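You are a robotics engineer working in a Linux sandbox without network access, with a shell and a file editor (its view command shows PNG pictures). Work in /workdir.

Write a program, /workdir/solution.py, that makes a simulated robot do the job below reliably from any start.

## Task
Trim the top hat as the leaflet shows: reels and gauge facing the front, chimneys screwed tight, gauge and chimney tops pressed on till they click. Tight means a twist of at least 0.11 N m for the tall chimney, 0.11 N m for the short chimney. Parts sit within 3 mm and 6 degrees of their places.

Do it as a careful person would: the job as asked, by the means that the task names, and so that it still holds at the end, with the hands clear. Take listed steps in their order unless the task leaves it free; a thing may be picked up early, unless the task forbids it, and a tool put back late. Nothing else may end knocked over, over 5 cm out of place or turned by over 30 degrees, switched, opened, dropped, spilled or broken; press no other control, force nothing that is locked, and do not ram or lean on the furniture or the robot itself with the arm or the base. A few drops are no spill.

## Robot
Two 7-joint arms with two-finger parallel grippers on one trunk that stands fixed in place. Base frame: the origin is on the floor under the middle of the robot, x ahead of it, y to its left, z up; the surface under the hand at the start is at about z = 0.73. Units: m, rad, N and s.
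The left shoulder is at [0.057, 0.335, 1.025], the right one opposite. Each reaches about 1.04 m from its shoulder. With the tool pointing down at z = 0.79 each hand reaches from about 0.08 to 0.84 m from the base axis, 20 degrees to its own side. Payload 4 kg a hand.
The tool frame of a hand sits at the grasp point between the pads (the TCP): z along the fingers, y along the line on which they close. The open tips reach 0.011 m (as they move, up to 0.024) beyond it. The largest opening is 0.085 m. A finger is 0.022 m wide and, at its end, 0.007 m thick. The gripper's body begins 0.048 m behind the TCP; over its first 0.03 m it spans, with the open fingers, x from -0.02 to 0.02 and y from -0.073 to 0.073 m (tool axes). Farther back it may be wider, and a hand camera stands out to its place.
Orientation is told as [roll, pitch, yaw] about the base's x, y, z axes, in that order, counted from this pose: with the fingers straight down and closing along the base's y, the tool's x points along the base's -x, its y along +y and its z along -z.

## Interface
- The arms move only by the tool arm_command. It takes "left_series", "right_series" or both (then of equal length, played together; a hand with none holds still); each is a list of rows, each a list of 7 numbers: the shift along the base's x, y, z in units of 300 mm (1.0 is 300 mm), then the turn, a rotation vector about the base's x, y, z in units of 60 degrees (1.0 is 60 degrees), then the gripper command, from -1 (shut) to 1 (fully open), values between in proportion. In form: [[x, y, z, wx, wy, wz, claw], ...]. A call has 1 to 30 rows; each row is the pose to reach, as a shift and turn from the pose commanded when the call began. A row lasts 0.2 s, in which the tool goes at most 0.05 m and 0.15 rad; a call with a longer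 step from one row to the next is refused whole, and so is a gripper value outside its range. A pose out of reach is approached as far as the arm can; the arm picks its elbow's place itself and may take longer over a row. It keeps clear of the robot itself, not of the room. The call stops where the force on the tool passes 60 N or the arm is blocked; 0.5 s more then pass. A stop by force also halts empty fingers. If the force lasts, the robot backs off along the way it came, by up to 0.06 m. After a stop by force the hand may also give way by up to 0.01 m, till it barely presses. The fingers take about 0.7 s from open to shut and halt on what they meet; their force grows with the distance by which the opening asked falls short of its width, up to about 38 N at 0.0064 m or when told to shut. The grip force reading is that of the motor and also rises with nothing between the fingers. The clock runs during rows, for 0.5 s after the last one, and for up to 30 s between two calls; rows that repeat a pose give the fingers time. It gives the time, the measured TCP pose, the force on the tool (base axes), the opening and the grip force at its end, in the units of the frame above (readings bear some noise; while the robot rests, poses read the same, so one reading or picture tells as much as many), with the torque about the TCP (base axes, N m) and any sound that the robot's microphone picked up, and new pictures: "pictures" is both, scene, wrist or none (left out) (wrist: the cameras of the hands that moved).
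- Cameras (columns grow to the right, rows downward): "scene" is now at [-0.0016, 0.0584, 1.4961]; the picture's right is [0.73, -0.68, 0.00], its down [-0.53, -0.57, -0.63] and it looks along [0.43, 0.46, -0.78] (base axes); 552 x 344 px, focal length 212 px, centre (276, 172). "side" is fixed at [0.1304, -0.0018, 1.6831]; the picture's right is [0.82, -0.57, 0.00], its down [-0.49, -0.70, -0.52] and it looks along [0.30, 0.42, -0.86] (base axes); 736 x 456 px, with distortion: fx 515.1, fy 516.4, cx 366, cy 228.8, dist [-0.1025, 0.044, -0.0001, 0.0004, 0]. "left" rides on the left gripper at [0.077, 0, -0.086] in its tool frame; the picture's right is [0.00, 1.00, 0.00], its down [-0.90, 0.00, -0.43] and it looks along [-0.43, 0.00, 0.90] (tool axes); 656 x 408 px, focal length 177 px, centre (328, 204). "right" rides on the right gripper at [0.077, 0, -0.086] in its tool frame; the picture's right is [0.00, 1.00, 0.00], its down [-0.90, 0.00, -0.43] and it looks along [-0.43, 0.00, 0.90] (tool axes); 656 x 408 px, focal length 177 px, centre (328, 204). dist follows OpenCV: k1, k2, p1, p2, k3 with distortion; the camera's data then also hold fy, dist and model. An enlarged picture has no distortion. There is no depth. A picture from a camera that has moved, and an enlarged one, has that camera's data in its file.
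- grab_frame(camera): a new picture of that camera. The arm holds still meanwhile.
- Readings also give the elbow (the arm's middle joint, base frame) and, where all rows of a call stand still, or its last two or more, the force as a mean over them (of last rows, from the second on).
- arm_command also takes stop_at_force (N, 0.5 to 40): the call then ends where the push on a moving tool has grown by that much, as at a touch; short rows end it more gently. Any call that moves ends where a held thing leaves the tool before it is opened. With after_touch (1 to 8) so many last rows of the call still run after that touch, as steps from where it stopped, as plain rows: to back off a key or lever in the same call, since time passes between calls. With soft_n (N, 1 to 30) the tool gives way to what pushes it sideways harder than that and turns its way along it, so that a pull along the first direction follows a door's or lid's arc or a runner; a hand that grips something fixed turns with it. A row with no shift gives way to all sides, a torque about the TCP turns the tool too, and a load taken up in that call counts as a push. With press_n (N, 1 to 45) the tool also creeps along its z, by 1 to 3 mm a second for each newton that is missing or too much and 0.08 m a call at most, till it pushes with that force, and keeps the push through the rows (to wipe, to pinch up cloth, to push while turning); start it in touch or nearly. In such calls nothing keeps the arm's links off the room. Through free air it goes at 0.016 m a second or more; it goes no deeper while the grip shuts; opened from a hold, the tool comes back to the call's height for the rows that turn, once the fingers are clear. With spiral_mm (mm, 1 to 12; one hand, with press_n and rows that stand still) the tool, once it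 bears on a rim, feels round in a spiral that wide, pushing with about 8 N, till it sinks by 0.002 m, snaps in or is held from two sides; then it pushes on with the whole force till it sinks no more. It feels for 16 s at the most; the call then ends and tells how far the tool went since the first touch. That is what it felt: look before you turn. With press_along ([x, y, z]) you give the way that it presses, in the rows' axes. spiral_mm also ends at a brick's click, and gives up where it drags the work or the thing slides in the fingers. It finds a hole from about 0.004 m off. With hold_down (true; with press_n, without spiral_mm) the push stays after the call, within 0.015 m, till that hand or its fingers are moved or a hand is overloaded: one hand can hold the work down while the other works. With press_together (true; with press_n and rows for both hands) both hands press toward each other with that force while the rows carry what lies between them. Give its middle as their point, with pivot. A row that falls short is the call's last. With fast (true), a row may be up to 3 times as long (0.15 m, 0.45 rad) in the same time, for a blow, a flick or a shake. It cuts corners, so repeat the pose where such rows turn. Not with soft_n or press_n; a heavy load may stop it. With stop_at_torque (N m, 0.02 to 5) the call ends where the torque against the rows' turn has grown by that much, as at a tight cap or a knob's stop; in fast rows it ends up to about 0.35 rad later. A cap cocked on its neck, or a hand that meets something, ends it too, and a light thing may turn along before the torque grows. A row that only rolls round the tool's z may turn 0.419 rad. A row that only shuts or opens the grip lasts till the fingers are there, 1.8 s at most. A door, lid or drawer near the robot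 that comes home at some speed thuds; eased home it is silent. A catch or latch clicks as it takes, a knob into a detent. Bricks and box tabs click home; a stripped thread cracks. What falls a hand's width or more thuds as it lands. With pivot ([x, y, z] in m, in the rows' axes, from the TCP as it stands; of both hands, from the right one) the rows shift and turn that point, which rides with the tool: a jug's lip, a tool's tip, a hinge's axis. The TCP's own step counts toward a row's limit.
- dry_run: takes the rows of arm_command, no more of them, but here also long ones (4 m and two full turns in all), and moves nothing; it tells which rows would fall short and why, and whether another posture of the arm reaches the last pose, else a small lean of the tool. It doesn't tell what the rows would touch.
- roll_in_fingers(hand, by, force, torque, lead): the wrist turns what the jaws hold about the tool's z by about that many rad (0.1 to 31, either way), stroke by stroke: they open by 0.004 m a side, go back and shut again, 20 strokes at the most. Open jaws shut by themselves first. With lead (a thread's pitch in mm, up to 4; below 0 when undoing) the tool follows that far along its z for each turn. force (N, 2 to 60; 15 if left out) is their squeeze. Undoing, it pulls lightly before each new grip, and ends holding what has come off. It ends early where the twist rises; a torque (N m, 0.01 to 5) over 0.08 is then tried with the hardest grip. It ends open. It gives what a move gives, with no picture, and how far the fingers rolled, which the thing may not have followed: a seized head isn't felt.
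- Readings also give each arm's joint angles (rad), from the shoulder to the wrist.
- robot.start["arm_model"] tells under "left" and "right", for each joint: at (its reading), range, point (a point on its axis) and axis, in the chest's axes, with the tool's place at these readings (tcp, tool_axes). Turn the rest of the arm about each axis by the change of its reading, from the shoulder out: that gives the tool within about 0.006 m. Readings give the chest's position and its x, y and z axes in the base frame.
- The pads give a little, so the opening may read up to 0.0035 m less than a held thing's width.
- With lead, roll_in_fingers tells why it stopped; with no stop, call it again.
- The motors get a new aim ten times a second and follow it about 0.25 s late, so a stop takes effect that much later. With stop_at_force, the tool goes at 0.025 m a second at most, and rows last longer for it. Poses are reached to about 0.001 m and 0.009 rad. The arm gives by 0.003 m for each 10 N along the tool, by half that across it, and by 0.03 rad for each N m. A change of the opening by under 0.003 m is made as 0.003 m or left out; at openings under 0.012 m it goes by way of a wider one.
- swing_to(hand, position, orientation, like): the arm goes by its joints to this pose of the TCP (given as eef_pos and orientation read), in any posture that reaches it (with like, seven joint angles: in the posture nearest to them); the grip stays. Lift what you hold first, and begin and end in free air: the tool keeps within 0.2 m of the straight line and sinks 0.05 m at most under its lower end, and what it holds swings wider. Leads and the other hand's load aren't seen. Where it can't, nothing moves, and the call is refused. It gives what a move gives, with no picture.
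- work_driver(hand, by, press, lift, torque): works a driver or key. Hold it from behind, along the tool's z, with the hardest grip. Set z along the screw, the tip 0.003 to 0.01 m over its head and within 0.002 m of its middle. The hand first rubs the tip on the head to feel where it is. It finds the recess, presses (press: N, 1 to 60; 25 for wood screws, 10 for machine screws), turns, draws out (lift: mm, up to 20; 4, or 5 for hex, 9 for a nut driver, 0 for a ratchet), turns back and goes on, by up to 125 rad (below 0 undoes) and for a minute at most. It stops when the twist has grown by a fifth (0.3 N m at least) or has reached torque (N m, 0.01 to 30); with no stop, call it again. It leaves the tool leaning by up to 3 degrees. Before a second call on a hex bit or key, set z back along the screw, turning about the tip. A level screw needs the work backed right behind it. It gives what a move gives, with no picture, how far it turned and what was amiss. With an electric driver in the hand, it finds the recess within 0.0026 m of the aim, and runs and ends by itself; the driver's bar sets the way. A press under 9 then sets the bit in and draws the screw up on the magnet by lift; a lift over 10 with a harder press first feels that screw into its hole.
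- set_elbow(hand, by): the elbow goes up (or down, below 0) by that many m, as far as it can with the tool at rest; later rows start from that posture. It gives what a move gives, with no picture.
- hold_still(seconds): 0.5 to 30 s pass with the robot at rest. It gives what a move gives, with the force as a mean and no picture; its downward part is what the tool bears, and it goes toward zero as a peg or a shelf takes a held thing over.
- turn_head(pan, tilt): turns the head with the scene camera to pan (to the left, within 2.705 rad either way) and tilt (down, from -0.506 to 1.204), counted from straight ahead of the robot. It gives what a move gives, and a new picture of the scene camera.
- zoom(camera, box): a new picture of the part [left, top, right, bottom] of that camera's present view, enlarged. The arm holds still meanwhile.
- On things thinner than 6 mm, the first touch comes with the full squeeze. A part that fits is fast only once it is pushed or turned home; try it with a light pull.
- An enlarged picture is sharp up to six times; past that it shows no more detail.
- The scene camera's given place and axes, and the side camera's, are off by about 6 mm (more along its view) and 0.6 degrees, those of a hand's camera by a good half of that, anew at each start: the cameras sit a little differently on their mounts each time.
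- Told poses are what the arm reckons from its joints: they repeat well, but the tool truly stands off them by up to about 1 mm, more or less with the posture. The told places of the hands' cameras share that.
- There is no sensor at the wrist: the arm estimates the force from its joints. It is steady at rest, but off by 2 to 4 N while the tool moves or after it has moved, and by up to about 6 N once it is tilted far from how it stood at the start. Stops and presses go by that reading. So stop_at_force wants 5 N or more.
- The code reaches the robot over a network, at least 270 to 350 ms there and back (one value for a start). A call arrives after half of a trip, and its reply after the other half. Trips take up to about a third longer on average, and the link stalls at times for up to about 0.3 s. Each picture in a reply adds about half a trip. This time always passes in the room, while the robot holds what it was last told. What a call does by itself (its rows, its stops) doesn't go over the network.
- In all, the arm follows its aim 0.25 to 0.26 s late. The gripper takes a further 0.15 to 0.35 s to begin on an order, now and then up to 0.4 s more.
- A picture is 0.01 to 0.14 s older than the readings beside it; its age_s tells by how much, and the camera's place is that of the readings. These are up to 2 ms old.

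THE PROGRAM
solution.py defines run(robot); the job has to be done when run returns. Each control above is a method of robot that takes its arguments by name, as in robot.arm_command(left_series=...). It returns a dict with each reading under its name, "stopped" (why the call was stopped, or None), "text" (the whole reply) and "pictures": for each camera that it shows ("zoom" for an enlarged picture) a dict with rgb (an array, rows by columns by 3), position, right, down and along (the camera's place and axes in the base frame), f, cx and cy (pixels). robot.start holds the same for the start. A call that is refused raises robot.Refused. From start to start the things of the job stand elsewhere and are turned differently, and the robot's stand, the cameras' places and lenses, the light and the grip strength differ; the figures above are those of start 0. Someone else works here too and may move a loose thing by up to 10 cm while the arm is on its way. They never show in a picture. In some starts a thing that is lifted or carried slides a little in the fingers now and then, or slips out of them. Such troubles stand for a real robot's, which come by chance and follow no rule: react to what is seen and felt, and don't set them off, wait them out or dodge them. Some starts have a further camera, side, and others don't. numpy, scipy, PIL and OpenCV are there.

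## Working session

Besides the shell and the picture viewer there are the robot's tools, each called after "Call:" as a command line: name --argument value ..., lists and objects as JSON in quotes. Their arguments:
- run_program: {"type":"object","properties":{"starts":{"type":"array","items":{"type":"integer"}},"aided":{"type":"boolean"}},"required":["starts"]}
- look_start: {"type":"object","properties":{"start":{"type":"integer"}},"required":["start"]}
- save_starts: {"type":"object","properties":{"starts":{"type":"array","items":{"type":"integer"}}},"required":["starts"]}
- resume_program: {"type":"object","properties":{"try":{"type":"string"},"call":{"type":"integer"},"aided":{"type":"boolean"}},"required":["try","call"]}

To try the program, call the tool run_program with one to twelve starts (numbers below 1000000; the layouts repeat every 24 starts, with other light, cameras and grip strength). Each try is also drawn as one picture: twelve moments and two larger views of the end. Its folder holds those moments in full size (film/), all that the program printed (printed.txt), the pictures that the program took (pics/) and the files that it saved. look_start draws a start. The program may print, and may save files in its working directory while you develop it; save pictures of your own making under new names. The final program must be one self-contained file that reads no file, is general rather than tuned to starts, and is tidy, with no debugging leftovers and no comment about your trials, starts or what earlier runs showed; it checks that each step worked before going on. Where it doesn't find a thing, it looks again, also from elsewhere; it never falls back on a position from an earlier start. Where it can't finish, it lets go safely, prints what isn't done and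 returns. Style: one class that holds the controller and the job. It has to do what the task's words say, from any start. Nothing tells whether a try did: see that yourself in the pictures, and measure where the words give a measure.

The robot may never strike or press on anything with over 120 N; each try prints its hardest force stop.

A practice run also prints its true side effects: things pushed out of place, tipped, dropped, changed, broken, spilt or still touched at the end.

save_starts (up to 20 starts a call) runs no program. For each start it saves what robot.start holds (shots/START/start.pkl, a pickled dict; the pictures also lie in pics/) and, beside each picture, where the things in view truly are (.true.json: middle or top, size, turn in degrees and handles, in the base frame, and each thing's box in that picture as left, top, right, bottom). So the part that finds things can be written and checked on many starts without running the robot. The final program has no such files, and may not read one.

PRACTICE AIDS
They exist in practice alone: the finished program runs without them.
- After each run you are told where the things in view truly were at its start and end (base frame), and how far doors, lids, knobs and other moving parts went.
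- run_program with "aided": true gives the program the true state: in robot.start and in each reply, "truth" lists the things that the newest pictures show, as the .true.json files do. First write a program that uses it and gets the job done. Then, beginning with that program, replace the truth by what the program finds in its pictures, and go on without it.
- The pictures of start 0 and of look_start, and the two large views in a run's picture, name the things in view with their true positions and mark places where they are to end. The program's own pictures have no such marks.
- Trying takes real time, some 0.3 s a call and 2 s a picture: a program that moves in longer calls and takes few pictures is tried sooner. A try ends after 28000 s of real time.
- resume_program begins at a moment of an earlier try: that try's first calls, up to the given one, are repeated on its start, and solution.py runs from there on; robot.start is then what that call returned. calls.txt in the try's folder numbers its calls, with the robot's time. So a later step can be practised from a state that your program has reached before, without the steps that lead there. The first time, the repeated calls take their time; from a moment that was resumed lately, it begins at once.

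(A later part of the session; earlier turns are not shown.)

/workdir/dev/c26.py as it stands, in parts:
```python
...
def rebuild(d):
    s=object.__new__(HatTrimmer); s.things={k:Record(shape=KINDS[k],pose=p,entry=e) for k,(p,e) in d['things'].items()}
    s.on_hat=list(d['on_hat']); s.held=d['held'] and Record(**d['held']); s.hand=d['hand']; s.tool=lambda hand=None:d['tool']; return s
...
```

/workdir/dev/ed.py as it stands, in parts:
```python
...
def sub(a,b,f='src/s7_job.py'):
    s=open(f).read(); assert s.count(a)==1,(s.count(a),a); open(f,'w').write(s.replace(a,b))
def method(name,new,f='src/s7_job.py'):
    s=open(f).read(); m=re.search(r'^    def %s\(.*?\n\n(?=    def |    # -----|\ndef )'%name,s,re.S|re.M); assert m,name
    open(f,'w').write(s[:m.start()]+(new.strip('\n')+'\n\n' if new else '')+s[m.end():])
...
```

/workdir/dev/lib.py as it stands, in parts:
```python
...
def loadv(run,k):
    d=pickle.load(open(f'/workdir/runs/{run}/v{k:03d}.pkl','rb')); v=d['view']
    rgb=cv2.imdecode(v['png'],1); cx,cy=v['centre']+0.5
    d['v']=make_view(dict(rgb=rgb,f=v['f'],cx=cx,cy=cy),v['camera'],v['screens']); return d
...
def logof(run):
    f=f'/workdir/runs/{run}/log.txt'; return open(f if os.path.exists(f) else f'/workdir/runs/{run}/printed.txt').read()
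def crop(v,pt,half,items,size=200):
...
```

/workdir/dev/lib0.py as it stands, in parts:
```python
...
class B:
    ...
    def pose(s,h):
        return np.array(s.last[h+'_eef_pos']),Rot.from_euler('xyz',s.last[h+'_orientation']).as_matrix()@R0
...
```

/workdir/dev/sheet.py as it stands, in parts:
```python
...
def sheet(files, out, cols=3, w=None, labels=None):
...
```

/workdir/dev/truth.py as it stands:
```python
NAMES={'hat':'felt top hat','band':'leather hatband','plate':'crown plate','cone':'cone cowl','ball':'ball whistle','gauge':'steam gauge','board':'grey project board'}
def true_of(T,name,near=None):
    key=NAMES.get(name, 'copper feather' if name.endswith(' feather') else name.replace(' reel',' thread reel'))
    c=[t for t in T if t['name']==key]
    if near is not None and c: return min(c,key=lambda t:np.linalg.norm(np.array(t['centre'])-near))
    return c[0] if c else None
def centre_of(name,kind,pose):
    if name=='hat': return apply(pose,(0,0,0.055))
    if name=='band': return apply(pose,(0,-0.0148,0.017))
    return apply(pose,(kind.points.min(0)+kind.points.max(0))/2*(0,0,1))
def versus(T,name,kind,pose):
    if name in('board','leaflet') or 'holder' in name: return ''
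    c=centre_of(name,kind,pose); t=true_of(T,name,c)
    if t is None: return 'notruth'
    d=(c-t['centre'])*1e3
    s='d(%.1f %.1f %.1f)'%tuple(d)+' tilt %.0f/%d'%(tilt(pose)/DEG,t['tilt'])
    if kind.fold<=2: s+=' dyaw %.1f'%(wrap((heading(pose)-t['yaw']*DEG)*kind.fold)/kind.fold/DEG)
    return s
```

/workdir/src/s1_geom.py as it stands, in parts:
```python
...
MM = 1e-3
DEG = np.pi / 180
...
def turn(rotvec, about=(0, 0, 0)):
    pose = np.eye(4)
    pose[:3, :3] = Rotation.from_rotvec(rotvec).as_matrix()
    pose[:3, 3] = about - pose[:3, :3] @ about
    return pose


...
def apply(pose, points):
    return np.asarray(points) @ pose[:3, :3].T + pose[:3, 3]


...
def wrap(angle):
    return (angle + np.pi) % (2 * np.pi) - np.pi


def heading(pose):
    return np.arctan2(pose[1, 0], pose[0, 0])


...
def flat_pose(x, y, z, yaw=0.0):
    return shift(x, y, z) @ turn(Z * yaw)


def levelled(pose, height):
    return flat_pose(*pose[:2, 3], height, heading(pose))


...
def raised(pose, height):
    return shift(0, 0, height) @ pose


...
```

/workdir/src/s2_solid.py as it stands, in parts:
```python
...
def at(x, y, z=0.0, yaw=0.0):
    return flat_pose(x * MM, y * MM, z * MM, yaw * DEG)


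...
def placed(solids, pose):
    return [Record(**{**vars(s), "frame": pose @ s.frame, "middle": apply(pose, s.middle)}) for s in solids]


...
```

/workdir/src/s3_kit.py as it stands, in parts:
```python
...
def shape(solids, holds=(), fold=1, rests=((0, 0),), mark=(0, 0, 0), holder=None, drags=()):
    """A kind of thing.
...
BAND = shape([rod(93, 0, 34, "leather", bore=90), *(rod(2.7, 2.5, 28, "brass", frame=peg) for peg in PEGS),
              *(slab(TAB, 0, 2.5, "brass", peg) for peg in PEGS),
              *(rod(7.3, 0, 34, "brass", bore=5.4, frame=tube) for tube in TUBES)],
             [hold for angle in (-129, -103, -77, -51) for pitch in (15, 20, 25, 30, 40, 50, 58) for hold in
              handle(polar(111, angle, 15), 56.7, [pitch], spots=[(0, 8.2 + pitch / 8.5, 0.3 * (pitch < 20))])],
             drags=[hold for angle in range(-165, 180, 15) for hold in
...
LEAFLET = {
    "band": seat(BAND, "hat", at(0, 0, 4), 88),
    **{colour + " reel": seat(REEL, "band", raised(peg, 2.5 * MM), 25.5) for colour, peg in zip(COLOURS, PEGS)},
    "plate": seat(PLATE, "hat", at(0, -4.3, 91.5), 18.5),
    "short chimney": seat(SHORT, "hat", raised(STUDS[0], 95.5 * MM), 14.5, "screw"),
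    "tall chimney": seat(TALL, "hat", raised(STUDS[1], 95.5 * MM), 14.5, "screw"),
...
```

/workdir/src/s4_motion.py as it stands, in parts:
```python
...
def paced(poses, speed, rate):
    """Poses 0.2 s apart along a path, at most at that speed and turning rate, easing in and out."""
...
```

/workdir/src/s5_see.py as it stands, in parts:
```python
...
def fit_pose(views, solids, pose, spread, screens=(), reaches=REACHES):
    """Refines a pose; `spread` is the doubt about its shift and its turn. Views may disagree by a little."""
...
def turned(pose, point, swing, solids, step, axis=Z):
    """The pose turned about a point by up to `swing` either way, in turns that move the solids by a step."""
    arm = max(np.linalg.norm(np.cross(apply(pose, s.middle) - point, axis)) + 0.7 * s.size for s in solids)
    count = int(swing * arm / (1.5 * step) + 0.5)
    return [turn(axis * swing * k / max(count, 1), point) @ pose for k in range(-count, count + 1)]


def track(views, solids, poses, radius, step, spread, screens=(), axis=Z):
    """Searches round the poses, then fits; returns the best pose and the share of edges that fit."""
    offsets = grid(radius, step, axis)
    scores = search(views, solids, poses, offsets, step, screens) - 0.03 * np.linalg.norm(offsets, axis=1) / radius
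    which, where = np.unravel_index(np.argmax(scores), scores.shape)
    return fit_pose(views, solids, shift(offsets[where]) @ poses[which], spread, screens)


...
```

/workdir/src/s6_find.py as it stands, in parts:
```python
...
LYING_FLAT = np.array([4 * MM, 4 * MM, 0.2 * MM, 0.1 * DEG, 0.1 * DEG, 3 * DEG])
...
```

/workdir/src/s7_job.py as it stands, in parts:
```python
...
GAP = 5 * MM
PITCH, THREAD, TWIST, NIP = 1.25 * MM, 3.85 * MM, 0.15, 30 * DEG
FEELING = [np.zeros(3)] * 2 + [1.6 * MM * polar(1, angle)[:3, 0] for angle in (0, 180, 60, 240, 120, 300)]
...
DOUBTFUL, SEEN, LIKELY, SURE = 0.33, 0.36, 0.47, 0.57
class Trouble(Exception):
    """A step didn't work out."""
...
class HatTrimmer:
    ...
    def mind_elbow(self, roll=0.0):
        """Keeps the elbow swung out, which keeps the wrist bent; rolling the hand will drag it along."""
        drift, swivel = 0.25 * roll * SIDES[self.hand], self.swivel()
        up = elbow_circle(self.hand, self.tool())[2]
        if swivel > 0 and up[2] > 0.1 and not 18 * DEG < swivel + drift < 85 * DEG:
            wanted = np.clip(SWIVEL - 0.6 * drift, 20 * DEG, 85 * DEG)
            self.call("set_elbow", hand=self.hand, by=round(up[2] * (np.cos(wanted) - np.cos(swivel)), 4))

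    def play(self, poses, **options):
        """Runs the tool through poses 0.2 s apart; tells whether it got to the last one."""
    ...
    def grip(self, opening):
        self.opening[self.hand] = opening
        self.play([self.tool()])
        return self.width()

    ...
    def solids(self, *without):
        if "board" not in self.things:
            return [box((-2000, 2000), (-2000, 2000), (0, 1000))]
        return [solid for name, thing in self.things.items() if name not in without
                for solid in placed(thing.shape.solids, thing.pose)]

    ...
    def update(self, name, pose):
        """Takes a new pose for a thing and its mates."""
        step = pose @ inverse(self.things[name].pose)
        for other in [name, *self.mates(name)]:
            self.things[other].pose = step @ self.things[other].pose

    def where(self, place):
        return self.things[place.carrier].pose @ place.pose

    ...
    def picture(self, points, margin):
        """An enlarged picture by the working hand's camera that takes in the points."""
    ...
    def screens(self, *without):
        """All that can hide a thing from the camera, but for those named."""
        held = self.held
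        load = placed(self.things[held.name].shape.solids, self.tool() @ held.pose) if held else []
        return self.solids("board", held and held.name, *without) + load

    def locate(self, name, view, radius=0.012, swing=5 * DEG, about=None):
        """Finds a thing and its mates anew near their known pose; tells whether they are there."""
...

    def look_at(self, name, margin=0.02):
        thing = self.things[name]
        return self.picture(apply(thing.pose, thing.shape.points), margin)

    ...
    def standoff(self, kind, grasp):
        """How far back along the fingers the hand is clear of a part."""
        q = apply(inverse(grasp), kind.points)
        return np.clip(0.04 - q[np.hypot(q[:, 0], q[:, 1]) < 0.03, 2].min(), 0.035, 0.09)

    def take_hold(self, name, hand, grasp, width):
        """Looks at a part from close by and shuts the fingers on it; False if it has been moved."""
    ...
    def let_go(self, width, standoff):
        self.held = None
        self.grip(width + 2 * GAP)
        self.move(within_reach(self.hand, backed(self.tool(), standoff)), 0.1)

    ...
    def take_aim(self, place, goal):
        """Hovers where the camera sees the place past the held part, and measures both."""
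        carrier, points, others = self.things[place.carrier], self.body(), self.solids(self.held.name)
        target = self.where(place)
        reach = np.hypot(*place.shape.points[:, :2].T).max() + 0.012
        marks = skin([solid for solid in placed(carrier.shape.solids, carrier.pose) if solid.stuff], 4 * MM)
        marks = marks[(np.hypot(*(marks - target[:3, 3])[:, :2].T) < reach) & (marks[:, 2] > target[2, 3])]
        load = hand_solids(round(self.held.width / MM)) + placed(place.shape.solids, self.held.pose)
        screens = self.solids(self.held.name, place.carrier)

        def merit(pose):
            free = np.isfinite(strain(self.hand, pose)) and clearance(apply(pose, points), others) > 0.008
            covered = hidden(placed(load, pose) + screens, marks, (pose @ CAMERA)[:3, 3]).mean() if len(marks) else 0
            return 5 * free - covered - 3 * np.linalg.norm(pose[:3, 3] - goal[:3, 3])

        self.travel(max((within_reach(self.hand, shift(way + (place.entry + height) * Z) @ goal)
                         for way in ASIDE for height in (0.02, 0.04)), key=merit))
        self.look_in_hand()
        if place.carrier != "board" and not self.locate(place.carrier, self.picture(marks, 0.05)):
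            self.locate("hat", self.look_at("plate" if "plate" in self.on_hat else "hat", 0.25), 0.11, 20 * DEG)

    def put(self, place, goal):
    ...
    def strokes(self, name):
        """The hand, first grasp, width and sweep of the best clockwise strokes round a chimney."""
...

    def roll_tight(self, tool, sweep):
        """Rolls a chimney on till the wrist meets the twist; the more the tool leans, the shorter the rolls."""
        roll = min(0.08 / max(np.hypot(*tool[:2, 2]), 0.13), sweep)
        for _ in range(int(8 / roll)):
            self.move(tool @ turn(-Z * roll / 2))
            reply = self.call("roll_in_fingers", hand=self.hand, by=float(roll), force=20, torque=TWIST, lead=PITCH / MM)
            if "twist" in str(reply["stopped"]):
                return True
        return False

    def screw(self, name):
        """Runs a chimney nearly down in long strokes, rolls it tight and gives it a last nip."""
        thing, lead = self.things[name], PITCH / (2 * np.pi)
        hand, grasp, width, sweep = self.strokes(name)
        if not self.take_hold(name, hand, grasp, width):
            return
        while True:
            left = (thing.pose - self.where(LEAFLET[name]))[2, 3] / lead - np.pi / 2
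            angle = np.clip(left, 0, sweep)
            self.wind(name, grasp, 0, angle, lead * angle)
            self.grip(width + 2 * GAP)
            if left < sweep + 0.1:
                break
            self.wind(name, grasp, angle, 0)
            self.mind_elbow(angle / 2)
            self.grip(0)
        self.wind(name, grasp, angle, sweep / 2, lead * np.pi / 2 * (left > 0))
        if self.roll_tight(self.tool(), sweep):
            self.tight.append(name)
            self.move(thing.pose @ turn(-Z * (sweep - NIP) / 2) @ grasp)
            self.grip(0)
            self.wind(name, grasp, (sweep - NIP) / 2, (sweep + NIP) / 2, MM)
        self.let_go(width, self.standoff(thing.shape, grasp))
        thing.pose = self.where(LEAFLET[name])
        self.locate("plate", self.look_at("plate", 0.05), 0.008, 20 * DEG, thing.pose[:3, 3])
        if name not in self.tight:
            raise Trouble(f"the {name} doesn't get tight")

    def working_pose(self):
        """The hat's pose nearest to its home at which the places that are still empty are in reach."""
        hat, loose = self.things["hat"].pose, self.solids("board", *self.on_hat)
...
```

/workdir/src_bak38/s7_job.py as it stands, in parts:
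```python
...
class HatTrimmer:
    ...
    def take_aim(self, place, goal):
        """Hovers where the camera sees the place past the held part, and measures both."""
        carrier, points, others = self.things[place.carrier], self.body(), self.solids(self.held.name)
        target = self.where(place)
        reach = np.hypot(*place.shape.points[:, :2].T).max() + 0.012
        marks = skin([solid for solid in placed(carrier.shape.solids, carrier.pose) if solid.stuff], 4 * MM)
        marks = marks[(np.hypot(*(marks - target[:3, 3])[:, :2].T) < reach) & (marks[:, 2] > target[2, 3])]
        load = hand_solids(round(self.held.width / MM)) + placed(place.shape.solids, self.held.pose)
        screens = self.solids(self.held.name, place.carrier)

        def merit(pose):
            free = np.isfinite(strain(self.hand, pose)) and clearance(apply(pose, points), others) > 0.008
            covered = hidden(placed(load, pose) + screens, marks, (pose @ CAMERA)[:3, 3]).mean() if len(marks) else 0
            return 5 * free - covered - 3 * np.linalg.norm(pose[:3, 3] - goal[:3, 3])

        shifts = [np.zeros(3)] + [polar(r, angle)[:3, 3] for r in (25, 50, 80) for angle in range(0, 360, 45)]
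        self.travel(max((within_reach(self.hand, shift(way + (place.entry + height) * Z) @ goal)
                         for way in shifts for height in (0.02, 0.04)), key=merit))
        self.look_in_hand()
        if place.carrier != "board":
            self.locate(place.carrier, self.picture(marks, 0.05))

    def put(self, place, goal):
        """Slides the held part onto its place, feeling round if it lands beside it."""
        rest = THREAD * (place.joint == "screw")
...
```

```bash
cd /workdir; cat dev/L.sh; ls runs | tail -8; sh dev/L.sh 041_start52 170 | grep -n "left feather" | head; sh dev/L.sh 041_start52 170 | sed -n '/PLAN right feather/,$p' | head -120; cat dev/c22.py dev/c26.py
```

```text
cat /workdir/runs/$1/log.txt | sed 's/stopped: stopped in row \([0-9]*\) (\(left\|right\) hand): the force on the tool changed.*got F/TOUCH row \1 F/; s/    arm_command stopped: None/    ran/; s/arm_command //' | cut -c1-${2:-170}
040_start28
040_start29
040_start34
040_start35
041_start52
041_start53
041_start54
041_start59
217:[455|1055] BRING left feather
218:[455|1055] PLAN left feather right lean 0/0 w 2.4 (stop) 0.3s
219:[457|1059]   locate v116 left feather True 0.46 0.43 0.48 moved [-1.   1.1  0. ] 1.0 err d(-1.1 0.0 0.1) tilt 0/3 dyaw 0.3
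225:[469|1085] BRING left feather
226:[469|1085] PLAN left feather left lean 50/50 w 2.4  0.0s
227:[472|1094]   locate v120 left feather True 0.58 0.59 0.57 moved [-0.1 -0.9  0. ] 0.3 err d(-0.6 -0.1 0.1) tilt 0/0 dyaw 0.6
249:[516|1166] TROUBLE the left feather won't go onto its place
250:[516|1166] TROUBLE the left feather sits badly in the fingers
254:[523|1184] BRING left feather
255:[523|1184] PLAN left feather left lean 60/60 w 2.4  0.0s
[436|1019] PLAN right feather right lean 20/20 w 2.4  0.0s
[439|1027]   locate v109 right feather True 0.37 0.44 0.31 moved [-1.3  1.4  0. ] 15.3 err d(-1.6 3.2 0.1) tilt 0/0 dyaw -13.4
[439|1027] BRING right feather
[439|1027] PLAN right feather right lean 20/20 w 2.4  0.0s
[441|1030]   locate v110 right feather True 0.50 0.51 0.38 moved [ 0.3 -1.2  0. ] 0.7 err d(-1.2 2.0 0.1) tilt 0/0 dyaw -12.7
[444|1036]   grip 2.8
[445|1036]   ref v111  true-est tool [-0.7  0.7 -0.2] tilt 0/0
[448|1044]   ref v112  true-est tool [-0.6  1.3  0.5] tilt 0/0
[449|1044]   locate v113 band False 0.32 0.32 moved [0. 0. 0.] 0.0 err d(-2.9 -1.2 0.1) tilt 0/0 dyaw 0.0
[450|1044]   locate v114 hat True 0.51 0.51 0.64 moved [3.7 1.6 0. ] 0.3 err d(-0.7 2.7 0.1) tilt 0/0 dyaw 0.5
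[452|1052]   put: above goal [ 0.2  0.9 -0.7]
[455|1055]   locate v115 band False 0.32 0.31 moved [0. 0. 0.] 0.0 err d(-0.2 1.5 0.1) tilt 0/0 dyaw -0.3
[455|1055]   seating v115 right feather True 0.37 0.46 0.41 TRUE in hat [79 63 70] foot 9 yaw -52 tilt 0
[455|1055] BRING left feather
[455|1055] PLAN left feather right lean 0/0 w 2.4 (stop) 0.3s
[457|1059]   locate v116 left feather True 0.46 0.43 0.48 moved [-1.   1.1  0. ] 1.0 err d(-1.1 0.0 0.1) tilt 0/3 dyaw 0.3
[460|1065]   grip 2.8
[461|1065]   ref v117  true-est tool [0.  0.7 0.1] tilt 3/0
[464|1070]   inhand v118  true-est tool [-0.4 -0.7  0.1] tilt 2/0
[465|1070]   locate v119 first feather holder True 0.81 0.81 moved [-0.2 -1.2  0. ] 0.0 err 
[467|1082]   put: above goal [ 0.5  1.6 -0.2]
[469|1085] BRING left feather
[469|1085] PLAN left feather left lean 50/50 w 2.4  0.0s
[472|1094]   locate v120 left feather True 0.58 0.59 0.57 moved [-0.1 -0.9  0. ] 0.3 err d(-0.6 -0.1 0.1) tilt 0/0 dyaw 0.6
[475|1100]   grip 2.8
[476|1100]   ref v121  true-est tool [-0.1 -0.7 -0.1] tilt 0/0
[480|1112]   ref v122  true-est tool [-1.4 -0.1 -0. ] tilt 2/0
[481|1112]   locate v123 band True 0.42 0.43 0.46 moved [-1.3 -2.7  0. ] 2.7 err d(-1.2 -0.6 0.1) tilt 0/0 dyaw -2.9
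[483|1118]     TOUCH row 5 F [0.7 1.2 0.5] 
[486|1121]   ref v124  true-est tool [-1.1  0.4 -0.4] tilt 2/0
[487|1121]   locate v125 band True 0.41 0.39 0.46 moved [-0.3  0.3  0. ] 0.2 err d(-1.4 -0.2 0.1) tilt 0/0 dyaw -3.2
[489|1128]     TOUCH row 6 F [-0.4  1.4  0.9] 
[491|1129]   ref v126  true-est tool [-1.5  0.3  0.2] tilt 1/0
[493|1134]     TOUCH row 5 F [1.2 0.9 0.2] 
[495|1135]   ref v127  true-est tool [-1.   0.4 -0.5] tilt 1/0
[497|1139]     TOUCH row 5 F [0.8 2.5 0. ] 
[499|1141]   ref v128  true-est tool [-1.4 -0.1 -0.1] tilt 1/0
[501|1145]     TOUCH row 5 F [1.3 0.5 0.1] 
[504|1149]   ref v129  true-est tool [-2.4 -0.9 -0.6] tilt 1/0
[505|1149]   locate v130 band True 0.43 0.39 0.47 moved [ 0.1 -1.4  0. ] 0.2 err d(-1.3 -1.7 0.1) tilt 0/0 dyaw -3.0
[507|1155]     TOUCH row 5 F [0.5 2.  0.4] 
[509|1156]   ref v131  true-est tool [-1.6  0.3 -0.4] tilt 1/0
[511|1159]     TOUCH row 5 F [0.4 1.7 0. ] 
[513|1161]   ref v132  true-est tool [-1.5 -0.1 -0.8] tilt 1/0
[515|1164]     TOUCH row 5 F [ 0.5  1.5 -0.5] 
[516|1166] TROUBLE the left feather won't go onto its place
[516|1166] TROUBLE the left feather sits badly in the fingers
[518|1174]   ref v133  true-est tool [-2.8 -0.5 -1.4] tilt 1/0
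[519|1174]   locate v134 first feather holder True 0.82 0.82 moved [-0.  -0.6  0. ] 0.0 err 
[521|1180]   put: above goal [ 0.7 -0.1  1.1]
[523|1184] BRING left feather
[523|1184] PLAN left feather left lean 60/60 w 2.4  0.0s
[525|1186]   locate v135 left feather True 0.61 0.57 0.62 moved [0.6 0.8 0. ] 2.3 err d(0.0 0.0 0.1) tilt 0/0 dyaw 2.9
[528|1192]   grip 2.4
[529|1192]   ref v136  true-est tool [-0.   0.4  0.1] tilt 0/0
[533|1204]   ref v137  true-est tool [-0.7 -0.  -0.1] tilt 0/0
[534|1204]   locate v138 band True 0.47 0.47 0.53 moved [-0.2  1.4  0. ] 0.2 err d(-1.5 -0.2 0.1) tilt 0/0 dyaw -3.2
[536|1210]     TOUCH row 5 F [0.6 1.1 0.7] 
[539|1213]   ref v139  true-est tool [-0.3 -0.1  0. ] tilt 0/0
[540|1213]   locate v140 band True 0.47 0.47 0.51 moved [-0.2 -0.2  0. ] 0.1 err d(-1.6 -0.4 0.1) tilt 0/0 dyaw -3.3
[542|1219]     TOUCH row 6 F [ 0.4  1.4 -1.8] 
[544|1220]   ref v141  true-est tool [-0.2  0.2  0.2] tilt 0/0
[546|1224]     TOUCH row 6 F [ 0.5  2.  -1.3] 
[548|1225]   ref v142  true-est tool [ 0.1 -0.4 -0.8] tilt 0/0
[550|1229]     TOUCH row 6 F [ 0.8  2.2 -0.2] 
[552|1230]   ref v143  true-est tool [-0.2 -0.1  0.1] tilt 1/1
[554|1234]     TOUCH row 6 F [-0.4  2.4  0.6] 
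[557|1237]   ref v144  true-est tool [0.3 0.2 0.3] tilt 0/0
[558|1237]   locate v145 band True 0.49 0.49 0.55 moved [0.  0.7 0. ] 0.1 err d(-1.6 0.2 0.1) tilt 0/0 dyaw -3.2
[560|1243]     TOUCH row 6 F [ 0.   1.  -0.3] 
[562|1244]   ref v146  true-est tool [ 0.1 -0.3 -0.3] tilt 0/0
[564|1248]     TOUCH row 6 F [-0.6  2.1 -0.2] 
[566|1250]   ref v147  true-est tool [ 0.1 -0.4 -0.2] tilt 0/0
[568|1253]     TOUCH row 6 F [ 0.4  1.7 -0.2] 
[569|1255] TROUBLE the left feather won't go onto its place
[569|1255] TROUBLE the left feather sits badly in the fingers
[571|1261]   ref v148  true-est tool [-0.5 -0.1  0.1] tilt 0/0
[572|1261]   locate v149 first feather holder True 0.86 0.87 moved [-0.   0.6  0. ] 0.0 err 
[574|1267]   put: above goal [-0.1 -0.1  0.1]
[576|1271] BRING left feather
[576|1271] PLAN left feather left lean 60/60 w 2.4  0.0s
[578|1272]   locate v150 left feather True 0.62 0.62 0.63 moved [-0.5  0.   0. ] 1.3 err d(-0.5 -0.3 0.1) tilt 0/0 dyaw 1.3
[581|1278]   grip 2.4
[582|1278]   ref v151  true-est tool [-0.3 -0.4 -0.3] tilt 0/0
[586|1290]   ref v152  true-est tool [0.1 0.3 0.2] tilt 0/0
[587|1290]   locate v153 band True 0.47 0.47 0.50 moved [ 0.4 -0.7  0. ] 0.0 err d(-1.2 0.5 0.1) tilt 0/0 dyaw -3.1
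[589|1296]     TOUCH row 6 F [-0.5  1.4 -0.2] 
[592|1299]   ref v154  true-est tool [-0.5  0.6  0.5] tilt 0/0
[593|1299]   locate v155 band True 0.48 0.48 0.54 moved [-0.3  0.2  0. ] 0.1 err d(-1.4 0.7 0.1) tilt 0/0 dyaw -3.3
[595|1306]     TOUCH row 5 F [ 1.4  1.3 -0.5] 
[597|1307]   ref v156  true-est tool [0.2 0.4 0.2] tilt 0/0
[599|1311]     TOUCH row 6 F [ 1.3  1.3 -0.4] 
[601|1312]   ref v157  true-est tool [ 0.6 -0.4  0.1] tilt 0/0
[603|1316]     TOUCH row 6 F [ 0.3  1.9 -0.7] 
[605|1318]   ref v158  true-est tool [-0.3  0.4  0.2] tilt 0/0
[607|1321]     TOUCH row 6 F [-0.6  1.6 -0.2] 
[610|1325]   ref v159  true-est tool [-0.2 -0.3 -0.1] tilt 0/0
[611|1325]   locate v160 band True 0.49 0.49 0.54 moved [ 0.3 -0.3  0. ] 0.0 err d(-1.1 0.4 0.1) tilt 0/0 dyaw -3.2
[613|1331]     TOUCH row 5 F [ 0.5  1.1 -0.6] 
[615|1332]   ref v161  true-est tool [ 0.1  0.4 -0.1] tilt 0/0
[617|1336]     TOUCH row 6 F [-0.2  1.4 -1.8] 
[619|1337]   ref v162  true-est tool [-0.2  0.2  0.1] tilt 0/0
[621|1341]     TOUCH row 6 F [ 0.6  1.5 -1.2] 
[622|1342] TROUBLE the left feather won't go onto its place
[622|1342] TROUBLE the left feather sits badly in the fingers
[624|1350]   ref v163  true-est tool [-0.3 -0.1 -0. ] tilt 0/0
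[625|1350]   locate v164 first feather holder True 0.83 0.83 moved [ 0.2 -0.6  0. ] 0.0 err 
[627|1355]   put: above goal [-0.1 -0.2  0. ]
[629|1359] BRING left feather
[629|1359] PLAN left feather left lean 60/60 w 2.4  0.0s
[631|1360]   locate v165 left feather True 0.58 0.58 0.57 moved [0.5 1.1 0. ] 0.8 err d(0.3 1.1 0.1) tilt 0/0 dyaw 1.1
[634|1366]   grip 2.4
[635|1366]   ref v166  true-est tool [ 0.5 -0.3  1. ] tilt 0/0
[639|1378]   ref v167  true-est tool [-0.4  0.4  0.9] tilt 0/0
[640|1378]   locate v168 band True 0.50 0.50 0.56 moved [ 0.3 -0.2  0. ] 0.5 err d(-0.9 0.1 0.1) tilt 0/0 dyaw -1.7
[642|1384]     TOUCH row 6 F [1.  1.7 0.2] 
[645|1388]   ref v169  true-est tool [ 0.7 -0.2  0.9] tilt 0/0
[646|1388]   locate v170 band True 0.54 0.53 0.67 moved [ 0.3 -0.5  0. ] 1.5 err d(-1.7 -0.8 0.1) tilt 0/0 dyaw -0.2
[648|1394]   put: above goal [ 0.2 -0.5 -1. ]
[651|1397]   locate v171 band True 0.44 0.48 0.52 moved [0.4 0.2 0. ] 0.1 err d(-1.3 -0.5 0.1) tilt 0/0 dyaw -0.3
exec(open('/workdir/dev/lib.py').read()); exec(open('/workdir/dev/truth.py').read())
KINDS={**KIT,'hat':HAT,'board':BOARD,'leaflet':CARD}
ims=[];lab=[]
for a in sys.argv[1:]:
    run,k=a.split(':'); d=loadv(run,int(k)); v=d['v']
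    S=[s for n,(p,e) in d['things'].items() if n not in('board','leaflet',d['held'] and d['held']['name']) for s in placed(KINDS[n].solids,p)]
    if d['held']: S+=placed(KINDS[d['held']['name']].solids,d['tool']@d['held']['pose'])
    S.sort(key=lambda s:-np.linalg.norm(s.middle-v.camera[:3,3]))
    ims.append(draw(v,[(S,np.eye(4))])); lab.append(a+' f%.0f'%v.f)
sheet(ims,'dev/a.png',2,None,lab)
exec(open('/workdir/dev/lib.py').read()); exec(open('/workdir/dev/truth.py').read())
import re
KINDS={**KIT,'hat':HAT,'board':BOARD,'leaflet':CARD}
def rebuild(d):
    s=object.__new__(HatTrimmer); s.things={k:Record(shape=KINDS[k],pose=p,entry=e) for k,(p,e) in d['things'].items()}
    s.on_hat=list(d['on_hat']); s.held=d['held'] and Record(**d['held']); s.hand=d['hand']; s.tool=lambda hand=None:d['tool']; return s
if __name__=='__main__':
  for run in sorted(glob.glob('/workdir/runs/'+sys.argv[1])):
    run=os.path.basename(run)
    for k,name in re.findall(r'check v(\d+) ([a-z ]+) (?:True|False)',logof(run)):
        d=loadv(run,int(k)); v=d['v']
        if 'on_hat' not in d: continue
        s=rebuild(d); place=LEAFLET[name]; kind=place.shape
        s.locate(place.carrier,v,0.006,3*DEG); target=s.where(place); sc=s.screens(name)
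        if place.joint=='screw': target=raised(target,THREAD)
        out=[]
        SP=np.array([1.5*MM,1.5*MM,0.5*MM,1.5*DEG,1.5*DEG,3*DEG])
        for h in (0,4,8,12):
            pose,share=track([v],kind.solids,[raised(target,h*MM)],0.004,1.5*MM,SP,sc)
            out.append('%.2f (%.1f %.1f)'%(max(share,evidence([v],kind,pose,share,sc)),np.hypot(*(pose-target)[:2,3])*1e3,(pose-target)[2,3]*1e3))
        t=true_of(d['truth'],name,target[:3,3])
        print(run[:3],run[9:],k,name[:7].ljust(7),*out,t and np.round((t['centre']-centre_of(name,kind,target))*1e3,1))
```

```bash
cd /workdir; cat dev/lib.py | head -60; cat dev/truth.py; cat dev/c46.py; cat dev/ed.py; cp -r src src_bak41
```

```text
import sys,glob,pickle,time,json
sys.path.insert(0,'/workdir/dev')
for _f in sorted(glob.glob('/workdir/src/s*.py')): exec(compile(open(_f).read(),_f,'exec'))
from sheet import sheet
from util import load
np.set_printoptions(suppress=True,precision=4,linewidth=160)
def draw(view, items, scale=1, gamma=0.8):
    im=(255*(np.clip(view.rgb,0,255)/255)**gamma).astype(np.uint8)
    im=cv2.resize(im,None,fx=scale,fy=scale,interpolation=cv2.INTER_CUBIC)
    for solids,pose in items:
        P,px,n=seen_edges(view,solids,pose,4)
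        for q in px[inside(view,px,0)]:
            x,y=((q+0.5)*scale).astype(int); im[y:y+max(1,scale//2+1),x:x+max(1,scale//2+1)]=(0,255,0)
    return im
def loadv(run,k):
    d=pickle.load(open(f'/workdir/runs/{run}/v{k:03d}.pkl','rb')); v=d['view']
    rgb=cv2.imdecode(v['png'],1); cx,cy=v['centre']+0.5
    d['v']=make_view(dict(rgb=rgb,f=v['f'],cx=cx,cy=cy),v['camera'],v['screens']); return d
def rounds(run):
    import re
    return [(int(a),int(b),h) for a,b,h in re.findall(r'round (\d+) (\d+) (\w+)',logof(run))]

import os
def logof(run):
    f=f'/workdir/runs/{run}/log.txt'; return open(f if os.path.exists(f) else f'/workdir/runs/{run}/printed.txt').read()
def crop(v,pt,half,items,size=200):
    c=project(v,pt); r=half*v.f/np.linalg.norm(pt-v.camera[:3,3])*1.15; k=size/2/r
    im=cv2.warpAffine(v.rgb,np.array([[k,0,size/2-k*c[0]],[0,k,size/2-k*c[1]]]),(size,size),flags=cv2.INTER_CUBIC)
    for solids,pose in items:
        for q in seen_edges(v,solids,pose,5/k)[1]:
            x,y=((q-c)*k+size/2).round().astype(int)
            if 0<=x<size and 0<=y<size: im[y:y+1+size//300,x:x+1+size//300]=(0,255,255)
    return im
NAMES={'hat':'felt top hat','band':'leather hatband','plate':'crown plate','cone':'cone cowl','ball':'ball whistle','gauge':'steam gauge','board':'grey project board'}
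def true_of(T,name,near=None):
    key=NAMES.get(name, 'copper feather' if name.endswith(' feather') else name.replace(' reel',' thread reel'))
    c=[t for t in T if t['name']==key]
    if near is not None and c: return min(c,key=lambda t:np.linalg.norm(np.array(t['centre'])-near))
    return c[0] if c else None
def centre_of(name,kind,pose):
    if name=='hat': return apply(pose,(0,0,0.055))
    if name=='band': return apply(pose,(0,-0.0148,0.017))
    return apply(pose,(kind.points.min(0)+kind.points.max(0))/2*(0,0,1))
def versus(T,name,kind,pose):
    if name in('board','leaflet') or 'holder' in name: return ''
    c=centre_of(name,kind,pose); t=true_of(T,name,c)
    if t is None: return 'notruth'
    d=(c-t['centre'])*1e3
    s='d(%.1f %.1f %.1f)'%tuple(d)+' tilt %.0f/%d'%(tilt(pose)/DEG,t['tilt'])
    if kind.fold<=2: s+=' dyaw %.1f'%(wrap((heading(pose)-t['yaw']*DEG)*kind.fold)/kind.fold/DEG)
    return s
exec(open('/workdir/dev/c26.py').read().split("if __name__")[0])
SH=[]; _f=fit_edges
def fit_edges(*a,**k):
    r=_f(*a,**k); SH.append(r[1]); return r
for run in sys.argv[1:]:
    seen=set()
    for k,name,rest in re.findall(r'locate v(\d+) ([a-z ]+) (?:True|False) (.*)',logof(run)):
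        if k in seen or (run.endswith('32') and int(k)>119): continue
        seen.add(k); d=loadv(run,int(k)); s=rebuild(d); by=d['by']
        a=(0.025,15*DEG) if 'take_hold' in by[:3] else (0.006,3*DEG) if 'seating' in by[:3] or 'press' in by[:3] else ()
        SH.clear(); ok=s.locate(name,d['v'],*a); t=s.things[name]
        new=versus(d['truth'],name,t.shape,t.pose); old=rest.split('err ')[-1]
        f=lambda x:np.array([float(y) for y in re.findall(r'-?\d+\.\d',x)])
        o=[float(x) for x in rest.split(' moved')[0].split()]
        if not ok or len(f(new))!=len(f(old)) or (len(f(new)) and abs(f(new)-f(old)).max()>0.5) or max(SH)<max(o)-0.06: print(run[9:],k,name,ok,np.round(SH,2),o,'|',new,'| was',old)
import re
def sub(a,b,f='src/s7_job.py'):
    s=open(f).read(); assert s.count(a)==1,(s.count(a),a); open(f,'w').write(s.replace(a,b))
def method(name,new,f='src/s7_job.py'):
    s=open(f).read(); m=re.search(r'^    def %s\(.*?\n\n(?=    def |    # -----|\ndef )'%name,s,re.S|re.M); assert m,name
    open(f,'w').write(s[:m.start()]+(new.strip('\n')+'\n\n' if new else '')+s[m.end():])
def func(name,new,f):
    s=open(f).read()+'\0'; m=re.search(r'^def %s\(.*?(\n\n\n|\n*\0)'%name,s,re.S|re.M); assert m,name
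    open(f,'w').write((s[:m.start()]+(new.strip('\n')+'\n\n\n' if new else '')+s[m.end():]).rstrip('\0'))
```

```bash
cd /workdir; cat > dev/c57.py <<'EOF'
exec(open('/workdir/dev/c26.py').read().split("if __name__")[0])
def home_in(s,place,view):
    carrier,spot=s.things[place.carrier],place.pose[:2,3]
    own=[x for x in carrier.shape.solids if np.linalg.norm(x.frame[:2,3]-spot)<MM]
    rest=placed([x for x in carrier.shape.solids if not any(x is o for o in own)],carrier.pose)
    sc=s.screens(place.carrier)+rest
    f0=fit_pose([view],own,carrier.pose,LYING_FLAT*(.25,.25,1,1,1,.01),sc,(1.5,1.5))
    f1=track([view],own,[carrier.pose],6*MM,0.6*MM,LYING_FLAT*(.25,.25,1,1,1,.01),sc)
    return own,f0,f1
ims=[];lab=[]
for run in sys.argv[1:]:
    for k,name in re.findall(r'locate v(\d+) (band) (?:True|False)',logof(run)):
        d=loadv(run,int(k))
        if 'take_aim' not in d['by'][:3] or (run.endswith('52') and 130<int(k)<165): continue
        s=rebuild(d); v=d['v']; place=LEAFLET[d['held']['name']]; ok=s.locate('band',v); P=s.things['band'].pose
        own,f0,f1=home_in(s,place,v); sp=lambda p:apply(p,place.pose[:3,3])
        t=true_of(d['truth'],'band'); e=''
        if t:
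            T=flat_pose(*t['centre'][:2],P[2,3],t['yaw']*DEG)@at(0,14.8); e='err %s -> %s'%(np.round((sp(P)-sp(T))[:2]*1e3,1),np.round((sp(f1[0])-sp(T))[:2]*1e3,1))
        m=np.linalg.norm(sp(f1[0])-sp(P))*1e3
        print(run[9:],k,d['held']['name'][:7],ok,'%.2f %.1f | %.2f %.1f'%(f0[1],np.linalg.norm(sp(f0[0])-sp(P))*1e3,f1[1],m),e,flush=True)
        if m>1.2:
            top=sp(P)+0.02*Z; ims+=[crop(v,top,0.022,[(own,P)],240),crop(v,top,0.022,[(own,f1[0])],240)]; lab+=['%s:%s'%(run[9:],k),'%.2f %.1f'%(f1[1],m)]
sheet(ims[:48],'dev/a.png',6,None,lab[:48])
EOF
OMP_NUM_THREADS=1 timeout 550 python3 dev/c57.py 041_start52 041_start53 041_start54 041_start59 040_start28 040_start29 040_start34 040_start35
```

```text
52 39 red ree True 0.59 0.2 | 0.58 0.2 err [0.1 0.6] -> [-0.1  0.5]
52 50 yellow  True 0.59 0.3 | 0.58 0.3 err [-0.  -0.5] -> [-0.2 -0.3]
52 55 green r True 0.59 0.1 | 0.59 0.1 err [ 0.1 -0.5] -> [ 0.1 -0.4]
52 60 blue re True 0.63 0.2 | 0.63 0.2 err [-0.3  0.1] -> [-0.4  0.1]
52 65 purple  True 0.59 0.1 | 0.59 0.1 err [-0.9 -0.4] -> [-1.  -0.4]
52 113 right f False 0.12 0.3 | 0.69 4.7 err [-2.8 -1.2] -> [-0.1  2.6]
52 123 left fe True 0.13 0.1 | 0.59 5.5 err [ 0.6 -6. ] -> [-2.  -1.1]
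52 125 left fe True 0.13 0.1 | 0.63 6.3 err [ 0.5 -6.1] -> [-2.3 -0.4]
52 130 left fe True 0.15 0.2 | 0.58 6.0 err [ 0.5 -7.2] -> [-2.1 -1.8]
52 168 left fe True 0.22 0.4 | 0.59 2.9 err [ 0.2 -3. ] -> [-1.3 -0.5]
52 170 left fe True 0.65 0.1 | 0.67 0.7 err [-1.6 -1. ] -> [-2.3 -0.9]
53 45 red ree True 0.63 0.1 | 0.62 0.1 err [-0.6  0.3] -> [-0.7  0.4]
53 51 yellow  True 0.65 0.2 | 0.65 0.2 err [0.4 0.2] -> [0.2 0.4]
53 56 green r True 0.63 0.2 | 0.63 0.2 err [-0.  -0.7] -> [-0.2 -0.6]
53 65 blue re True 0.61 0.2 | 0.60 0.4 err [0.4 0.6] -> [0.1 0.6]
53 70 purple  True 0.62 0.3 | 0.61 0.4 err [-0.7  0.1] -> [-0.4  0.2]
53 117 right f True 0.69 0.0 | 0.69 0.0 err [-2.4  3. ] -> [-2.5  3. ]
53 126 left fe True 0.68 0.0 | 0.68 0.0 err [-1.4  0.4] -> [-1.4  0.3]
54 32 red ree True 0.63 0.1 | 0.63 0.1 err [-1.9 -0.6] -> [-1.8 -0.6]
54 37 yellow  True 0.63 0.1 | 0.63 0.2 err [-1.5 -1. ] -> [-1.7 -1. ]
54 42 green r True 0.64 0.1 | 0.64 0.2 err [-0.8 -1.1] -> [-0.9 -1.2]
54 47 blue re True 0.60 0.2 | 0.60 0.2 err [-0.9 -0.9] -> [-0.8 -0.7]
54 52 purple  True 0.63 0.2 | 0.60 0.3 err [1.3 1.4] -> [1.6 1.5]
54 94 right f True 0.75 0.1 | 0.75 0.1 err [-1.4 -0.1] -> [-1.6 -0. ]
54 99 left fe True 0.72 0.1 | 0.72 0.1 err [-3.1 -0. ] -> [-3.2 -0.1]
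59 38 red ree True 0.65 0.0 | 0.65 0.1 err [0.1 0.1] -> [0.1 0. ]
59 43 yellow  True 0.68 0.2 | 0.67 0.2 err [-0.1  0.2] -> [-0.2  0.1]
59 48 green r True 0.65 0.4 | 0.64 0.7 err [ 0.3 -0.2] -> [-0.2 -0.7]
59 53 blue re True 0.69 0.1 | 0.70 0.1 err [ 0.3 -0.5] -> [ 0.3 -0.6]
59 58 purple  True 0.68 0.2 | 0.68 0.2 err [ 1.5 -0.4] -> [ 1.7 -0.2]
59 110 right f True 0.61 0.4 | 0.60 0.4 err [0.8 1.1] -> [0.4 1.3]
59 117 left fe True 0.67 0.1 | 0.67 0.1 err [0.1 0.5] -> [0.1 0.4]
28 37 red ree True 0.55 0.1 | 0.55 0.1 err [-1.1  1.3] -> [-1.2  1.3]
28 42 yellow  True 0.68 0.3 | 0.68 0.3 err [-1.3  1. ] -> [-1.1  0.8]
28 47 green r True 0.57 0.1 | 0.57 0.1 err [-1.2  0.6] -> [-1.2  0.6]
28 49 green r True 0.60 0.2 | 0.60 0.2 err [-0.4  0.7] -> [-0.4  0.8]
28 54 blue re True 0.58 0.6 | 0.58 0.7 err [-0.2  0.9] -> [0.5 1.2]
28 56 blue re True 0.62 0.2 | 0.63 0.2 err [-0.1  0.2] -> [0.  0.4]
28 60 blue re True 0.64 0.1 | 0.64 0.2 err [-0.3  0.4] -> [-0.2  0.5]
28 68 blue re True 0.57 0.6 | 0.57 0.6 err [0.1 0.9] -> [0.6 1.2]
28 70 blue re True 0.61 0.2 | 0.61 0.2 err [-1.  -0.2] -> [-1.  0.]
28 73 blue re True 0.65 0.2 | 0.64 0.5 err [-1.4  0.1] -> [-0.9  0.3]
28 81 blue re True 0.62 0.3 | 0.62 0.3 err [-0.5  0.3] -> [-0.6  0.6]
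28 83 blue re True 0.67 0.4 | 0.67 0.4 err [-1.4 -0.5] -> [-1.4 -0.2]
28 86 blue re True 0.63 0.2 | 0.65 0.5 err [-1. -0.] -> [-0.6  0.2]
28 94 blue re True 0.57 0.5 | 0.59 0.8 err [-0.9  0.2] -> [-0.2  0.6]
28 96 blue re True 0.65 0.2 | 0.65 0.2 err [-0.8 -0. ] -> [-0.7  0.1]
28 99 blue re True 0.63 0.1 | 0.63 0.2 err [-1.1 -0.2] -> [-1.  -0.1]
29 35 red ree True 0.59 0.1 | 0.58 0.3 err [ 0.  -0.1] -> [-0.2  0.1]
29 40 yellow  True 0.64 0.5 | 0.64 0.8 err [ 2.1 -0.5] -> [1.5 0. ]
29 42 yellow  True 0.62 0.4 | 0.62 0.7 err [ 1.  -0.5] -> [0.5 0. ]
29 47 green r True 0.59 0.3 | 0.59 0.3 err [1.1 0.1] -> [1.1 0.4]
29 49 green r True 0.58 0.2 | 0.58 0.3 err [0.9 0.6] -> [1.  0.9]
29 54 blue re True 0.61 0.4 | 0.62 0.6 err [0.4 0.3] -> [-0.2  0.4]
29 56 blue re True 0.58 0.5 | 0.59 0.6 err [1.2 0.8] -> [0.6 0.9]
29 61 blue re True 0.60 0.1 | 0.60 0.1 err [-0.5 -0.2] -> [-0.4 -0.1]
29 68 blue re True 0.59 0.2 | 0.59 0.3 err [-0.3 -0.3] -> [-0.1 -0.2]
29 70 blue re True 0.59 0.1 | 0.60 0.1 err [-0.3 -0.9] -> [-0.3 -0.7]
29 75 blue re True 0.62 0.1 | 0.62 0.1 err [ 0.1 -0.6] -> [ 0.1 -0.5]
29 82 blue re True 0.59 0.3 | 0.59 0.3 err [0.9 0.4] -> [1.2 0.5]
29 84 blue re True 0.58 0.2 | 0.58 0.2 err [ 0.6 -0.2] -> [ 0.7 -0.1]
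29 89 blue re True 0.62 0.3 | 0.62 0.5 err [ 0.3 -0.3] -> [ 0.8 -0.1]
29 96 blue re True 0.61 0.1 | 0.62 0.2 err [ 0.7 -0.1] -> [ 0.9 -0.1]
29 98 blue re True 0.63 0.1 | 0.63 0.1 err [0.3 0.3] -> [0.4 0.4]
29 105 purple  True 0.62 0.2 | 0.62 0.4 err [-0.3  1.8] -> [-0.6  1.7]
34 58 red ree True 0.68 0.2 | 0.68 0.2 err [ 0.4 -0.2] -> [ 0.4 -0.4]
34 63 yellow  True 0.58 0.1 | 0.58 0.2 err [ 0.2 -0.7] -> [-0.  -0.6]
34 68 green r True 0.61 0.2 | 0.61 0.2 err [1.1 0.6] -> [1.  0.7]
34 73 blue re True 0.58 0.1 | 0.57 0.1 err [1.1 0.8] -> [1.2 0.9]
34 78 purple  True 0.66 0.0 | 0.66 0.1 err [ 0.4 -0.6] -> [ 0.3 -0.6]
34 122 right f True 0.50 0.3 | 0.71 1.4 err [-0.7  0.8] -> [-2.1  1. ]
34 131 left fe True 0.67 0.1 | 0.66 0.4 err [-1.3 -0.2] -> [-1.7 -0.2]
35 32 red ree True 0.66 0.1 | 0.66 0.1 err [-0.6 -0.7] -> [-0.6 -0.8]
35 37 yellow  True 0.70 0.1 | 0.70 0.1 err [-0.3 -0.6] -> [-0.5 -0.6]
35 42 green r True 0.59 0.2 | 0.59 0.3 err [-0.2 -0.2] -> [-0.4 -0.4]
35 47 blue re True 0.56 0.1 | 0.56 0.1 err [-0.7  2.2] -> [-0.8  2.1]
35 52 purple  True 0.63 0.1 | 0.63 0.1 err [-1.4  1.3] -> [-1.4  1.4]
```

```bash
cd /workdir; cat > /tmp/e1.py <<'EOF'
exec(open('/workdir/dev/ed.py').read())
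sub('PITCH, THREAD, TWIST, NIP = 1.25 * MM, 3.85 * MM, 0.15, 30 * DEG','LEAD, THREAD, NIP = 1.25 * MM / (2 * np.pi), 3.85 * MM, 12 * DEG')
method('roll_tight','')
method('wind','''
    def wind(self, axis, grasp, first, last, lead=0.0):
        """Swings the tool clockwise round an axis from one angle to another; returns the axis, sunk by the lead."""
        path = [raised(axis, -lead * (angle - first)) @ turn(-Z * angle) @ grasp
                for angle in np.linspace(first, last, int(abs(last - first) / 0.1) + 2)]
        self.play(paced(path, 0.2, 0.66))
        return raised(axis, -lead * (last - first))
''')
method('screw','''
    def screw(self, name):
        """Runs a chimney down in long strokes, then nips it till it is so tight that the hat turns with it."""
        thing = self.things[name]
        hand, grasp, width, sweep = self.strokes(name)
        if not self.take_hold(name, hand, grasp, width):
            return
        axis, angle, headings = thing.pose, 0.0, []
        thing.pose = self.where(LEAFLET[name])
        run_down = (axis - thing.pose)[2, 3] / LEAD
        count = int(np.ceil(run_down / sweep - 0.01))
        for stroke, by in enumerate([run_down / max(count, 1)] * count + [NIP] * 30, 1):
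            if angle + by > sweep + DEG:
                self.grip(width + 2 * GAP)
                self.wind(axis, grasp, angle, 0)
                self.mind_elbow(angle / 2)
                self.grip(0)
                angle = 0.0
            axis, angle = self.wind(axis, grasp, angle, angle + by, LEAD), angle + by
            if stroke >= count:
                self.locate("plate", self.look_at("plate", 0.05), 0.006, 20 * DEG, axis[:3, 3])
                headings.append(heading(self.things["hat"].pose))
                if wrap(headings[-3:][0] - headings[-1]) > NIP / 2:
                    self.tight.append(name)
                    break
        self.let_go(width, self.standoff(thing.shape, grasp))
        self.locate("plate", self.look_at("plate", 0.05), 0.008, 10 * DEG, axis[:3, 3])
        if name not in self.tight:
            raise Trouble(f"the {name} doesn't get tight")
''')
sub('''        if place.carrier != "board" and not self.locate(place.carrier, self.picture(marks, 0.05)):
            self.locate("hat", self.look_at("plate" if "plate" in self.on_hat else "hat", 0.25), 0.11, 20 * DEG)
''','''        if place.carrier != "board":
            view = self.picture(marks, 0.05)
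            if not any([self.locate(place.carrier, view), place.carrier == "band" and self.home_in(place, view)]):
                self.locate("hat", self.look_at("plate" if "plate" in self.on_hat else "hat", 0.25), 0.11, 20 * DEG)
''')
sub('''    def look_at(self, name, margin=0.02):''','''    def home_in(self, place, view):
        """Corrects the band's pose by the very peg or tube that is to take a part; tells whether that is seen."""
        known = self.things["band"].pose
        own = [solid for solid in BAND.solids if np.linalg.norm((solid.frame - place.pose)[:2, 3]) < MM]
        screens = self.screens("band") + placed(BAND.solids[:1], known)
        poses = turned(known, known[:3, 3], 3.5 * DEG, own, 0.6 * MM)
        pose, share = track([view], own, poses, 4 * MM, 0.6 * MM, LYING_FLAT * (0.25, 0.25, 1, 1, 1, 0.01), screens)
        if share > LIKELY:
            self.update("band", levelled(pose, known[2, 3]))
        return share > LIKELY

    def look_at(self, name, margin=0.02):''')
EOF
python3 /tmp/e1.py; cat dev/c51.py dev/c52.py
```

```text
exec(open('/workdir/dev/lib.py').read()); exec(open('/workdir/dev/truth.py').read())
import re
# cache of reference / later pairs
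out=[]
for run in sorted(glob.glob('runs/03[6-9]*')+glob.glob('runs/04*')):
    run=os.path.basename(run); ref=None
    for tag,k in re.findall(r'(ref|inhand) v(\d+)',logof(run)):
        d=loadv(run,int(k)); v=d['v']; h=d['held']; kind=KIT[h['name']]
        scr=hand_solids(round(d['width']/MM))
        v=make_view(dict(rgb=v.rgb,f=v.f,cx=v.centre[0]+.5,cy=v.centre[1]+.5),d['mount'],scr)
        t=true_of(d['truth'],h['name'],centre_of(h['name'],kind,d['tool']@h['pose']))
        c=t and apply(inverse(d['tool']),t['centre'])
        e=dict(rgb=v.rgb,f=v.f,cx=v.centre[0]+.5,cy=v.centre[1]+.5,mount=d['mount'],width=round(d['width']/MM),c=c,k=int(k),tilt=t and t['tilt'])
        if tag=='ref': ref=e; p0=h['pose']; continue
        if ref: out.append(dict(run=run,name=h['name'],p0=p0,ref=ref,now=e,slide=(e['c']-ref['c']) if e['c'] is not None and ref['c'] is not None else None))
pickle.dump(out,open('dev/pairs.pkl','wb')); print(len(out))
exec(open('/workdir/dev/lib.py').read())
P=pickle.load(open('dev/pairs.pkl','rb'))
def V(e): return make_view(e,e['mount'],hand_solids(e['width']))
src=open('src/s5_see.py').read(); a=src.index('def follow'); 
exec(src[a:].replace('def follow','def follow2').replace("    return pose if fits","    return pose,fits(pose,still)[0],fits(known,still)[0]\n    return pose if fits"))
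old=open('src_bak39/s5_see.py').read(); exec(old[old.index('def imprint'):old.index('def follow')].replace('def imprint','def imprint0'))
def union(a,b):
    if a is None: return b
    k=np.sqrt(np.sum(a.grain**2)/np.sum(b.grain**2))
    return Record(points=np.vstack([a.points,b.points]),grain=np.vstack([a.grain,b.grain]))
if __name__=='__main__':
  part=int(sys.argv[1])
  for i,p in enumerate(P):
    if i%2!=part: continue
    kind=KIT[p['name']]; r=V(p['ref']); v=V(p['now']); p0=p['p0']; m=shift(kind.mark)
    a=imprint(r,kind,p0); b=imprint0(r,kind,p0); out=''
    for q in (a,b,union(a,b)):
        if q is None: out+='| none'; continue
        pose,x,y=follow2(v,kind,q,p0,12*MM*Z)
        out+='| %4d %.2f %+.2f %-16s'%(len(q.points),y,x-y,' '.join('%.1f'%u for u in np.r_[difference(p0@m,pose@m)][[0,2,4]]/(MM,MM,DEG)))
    print(p['run'][1:3],p['run'][9:].ljust(2),str(p['now']['k']).ljust(3),p['name'][:6].ljust(6),'%-10s'%('?' if p['slide'] is None else '%.1f %.1f'%tuple(p['slide'][[0,2]]*1e3)),out,flush=True)
```

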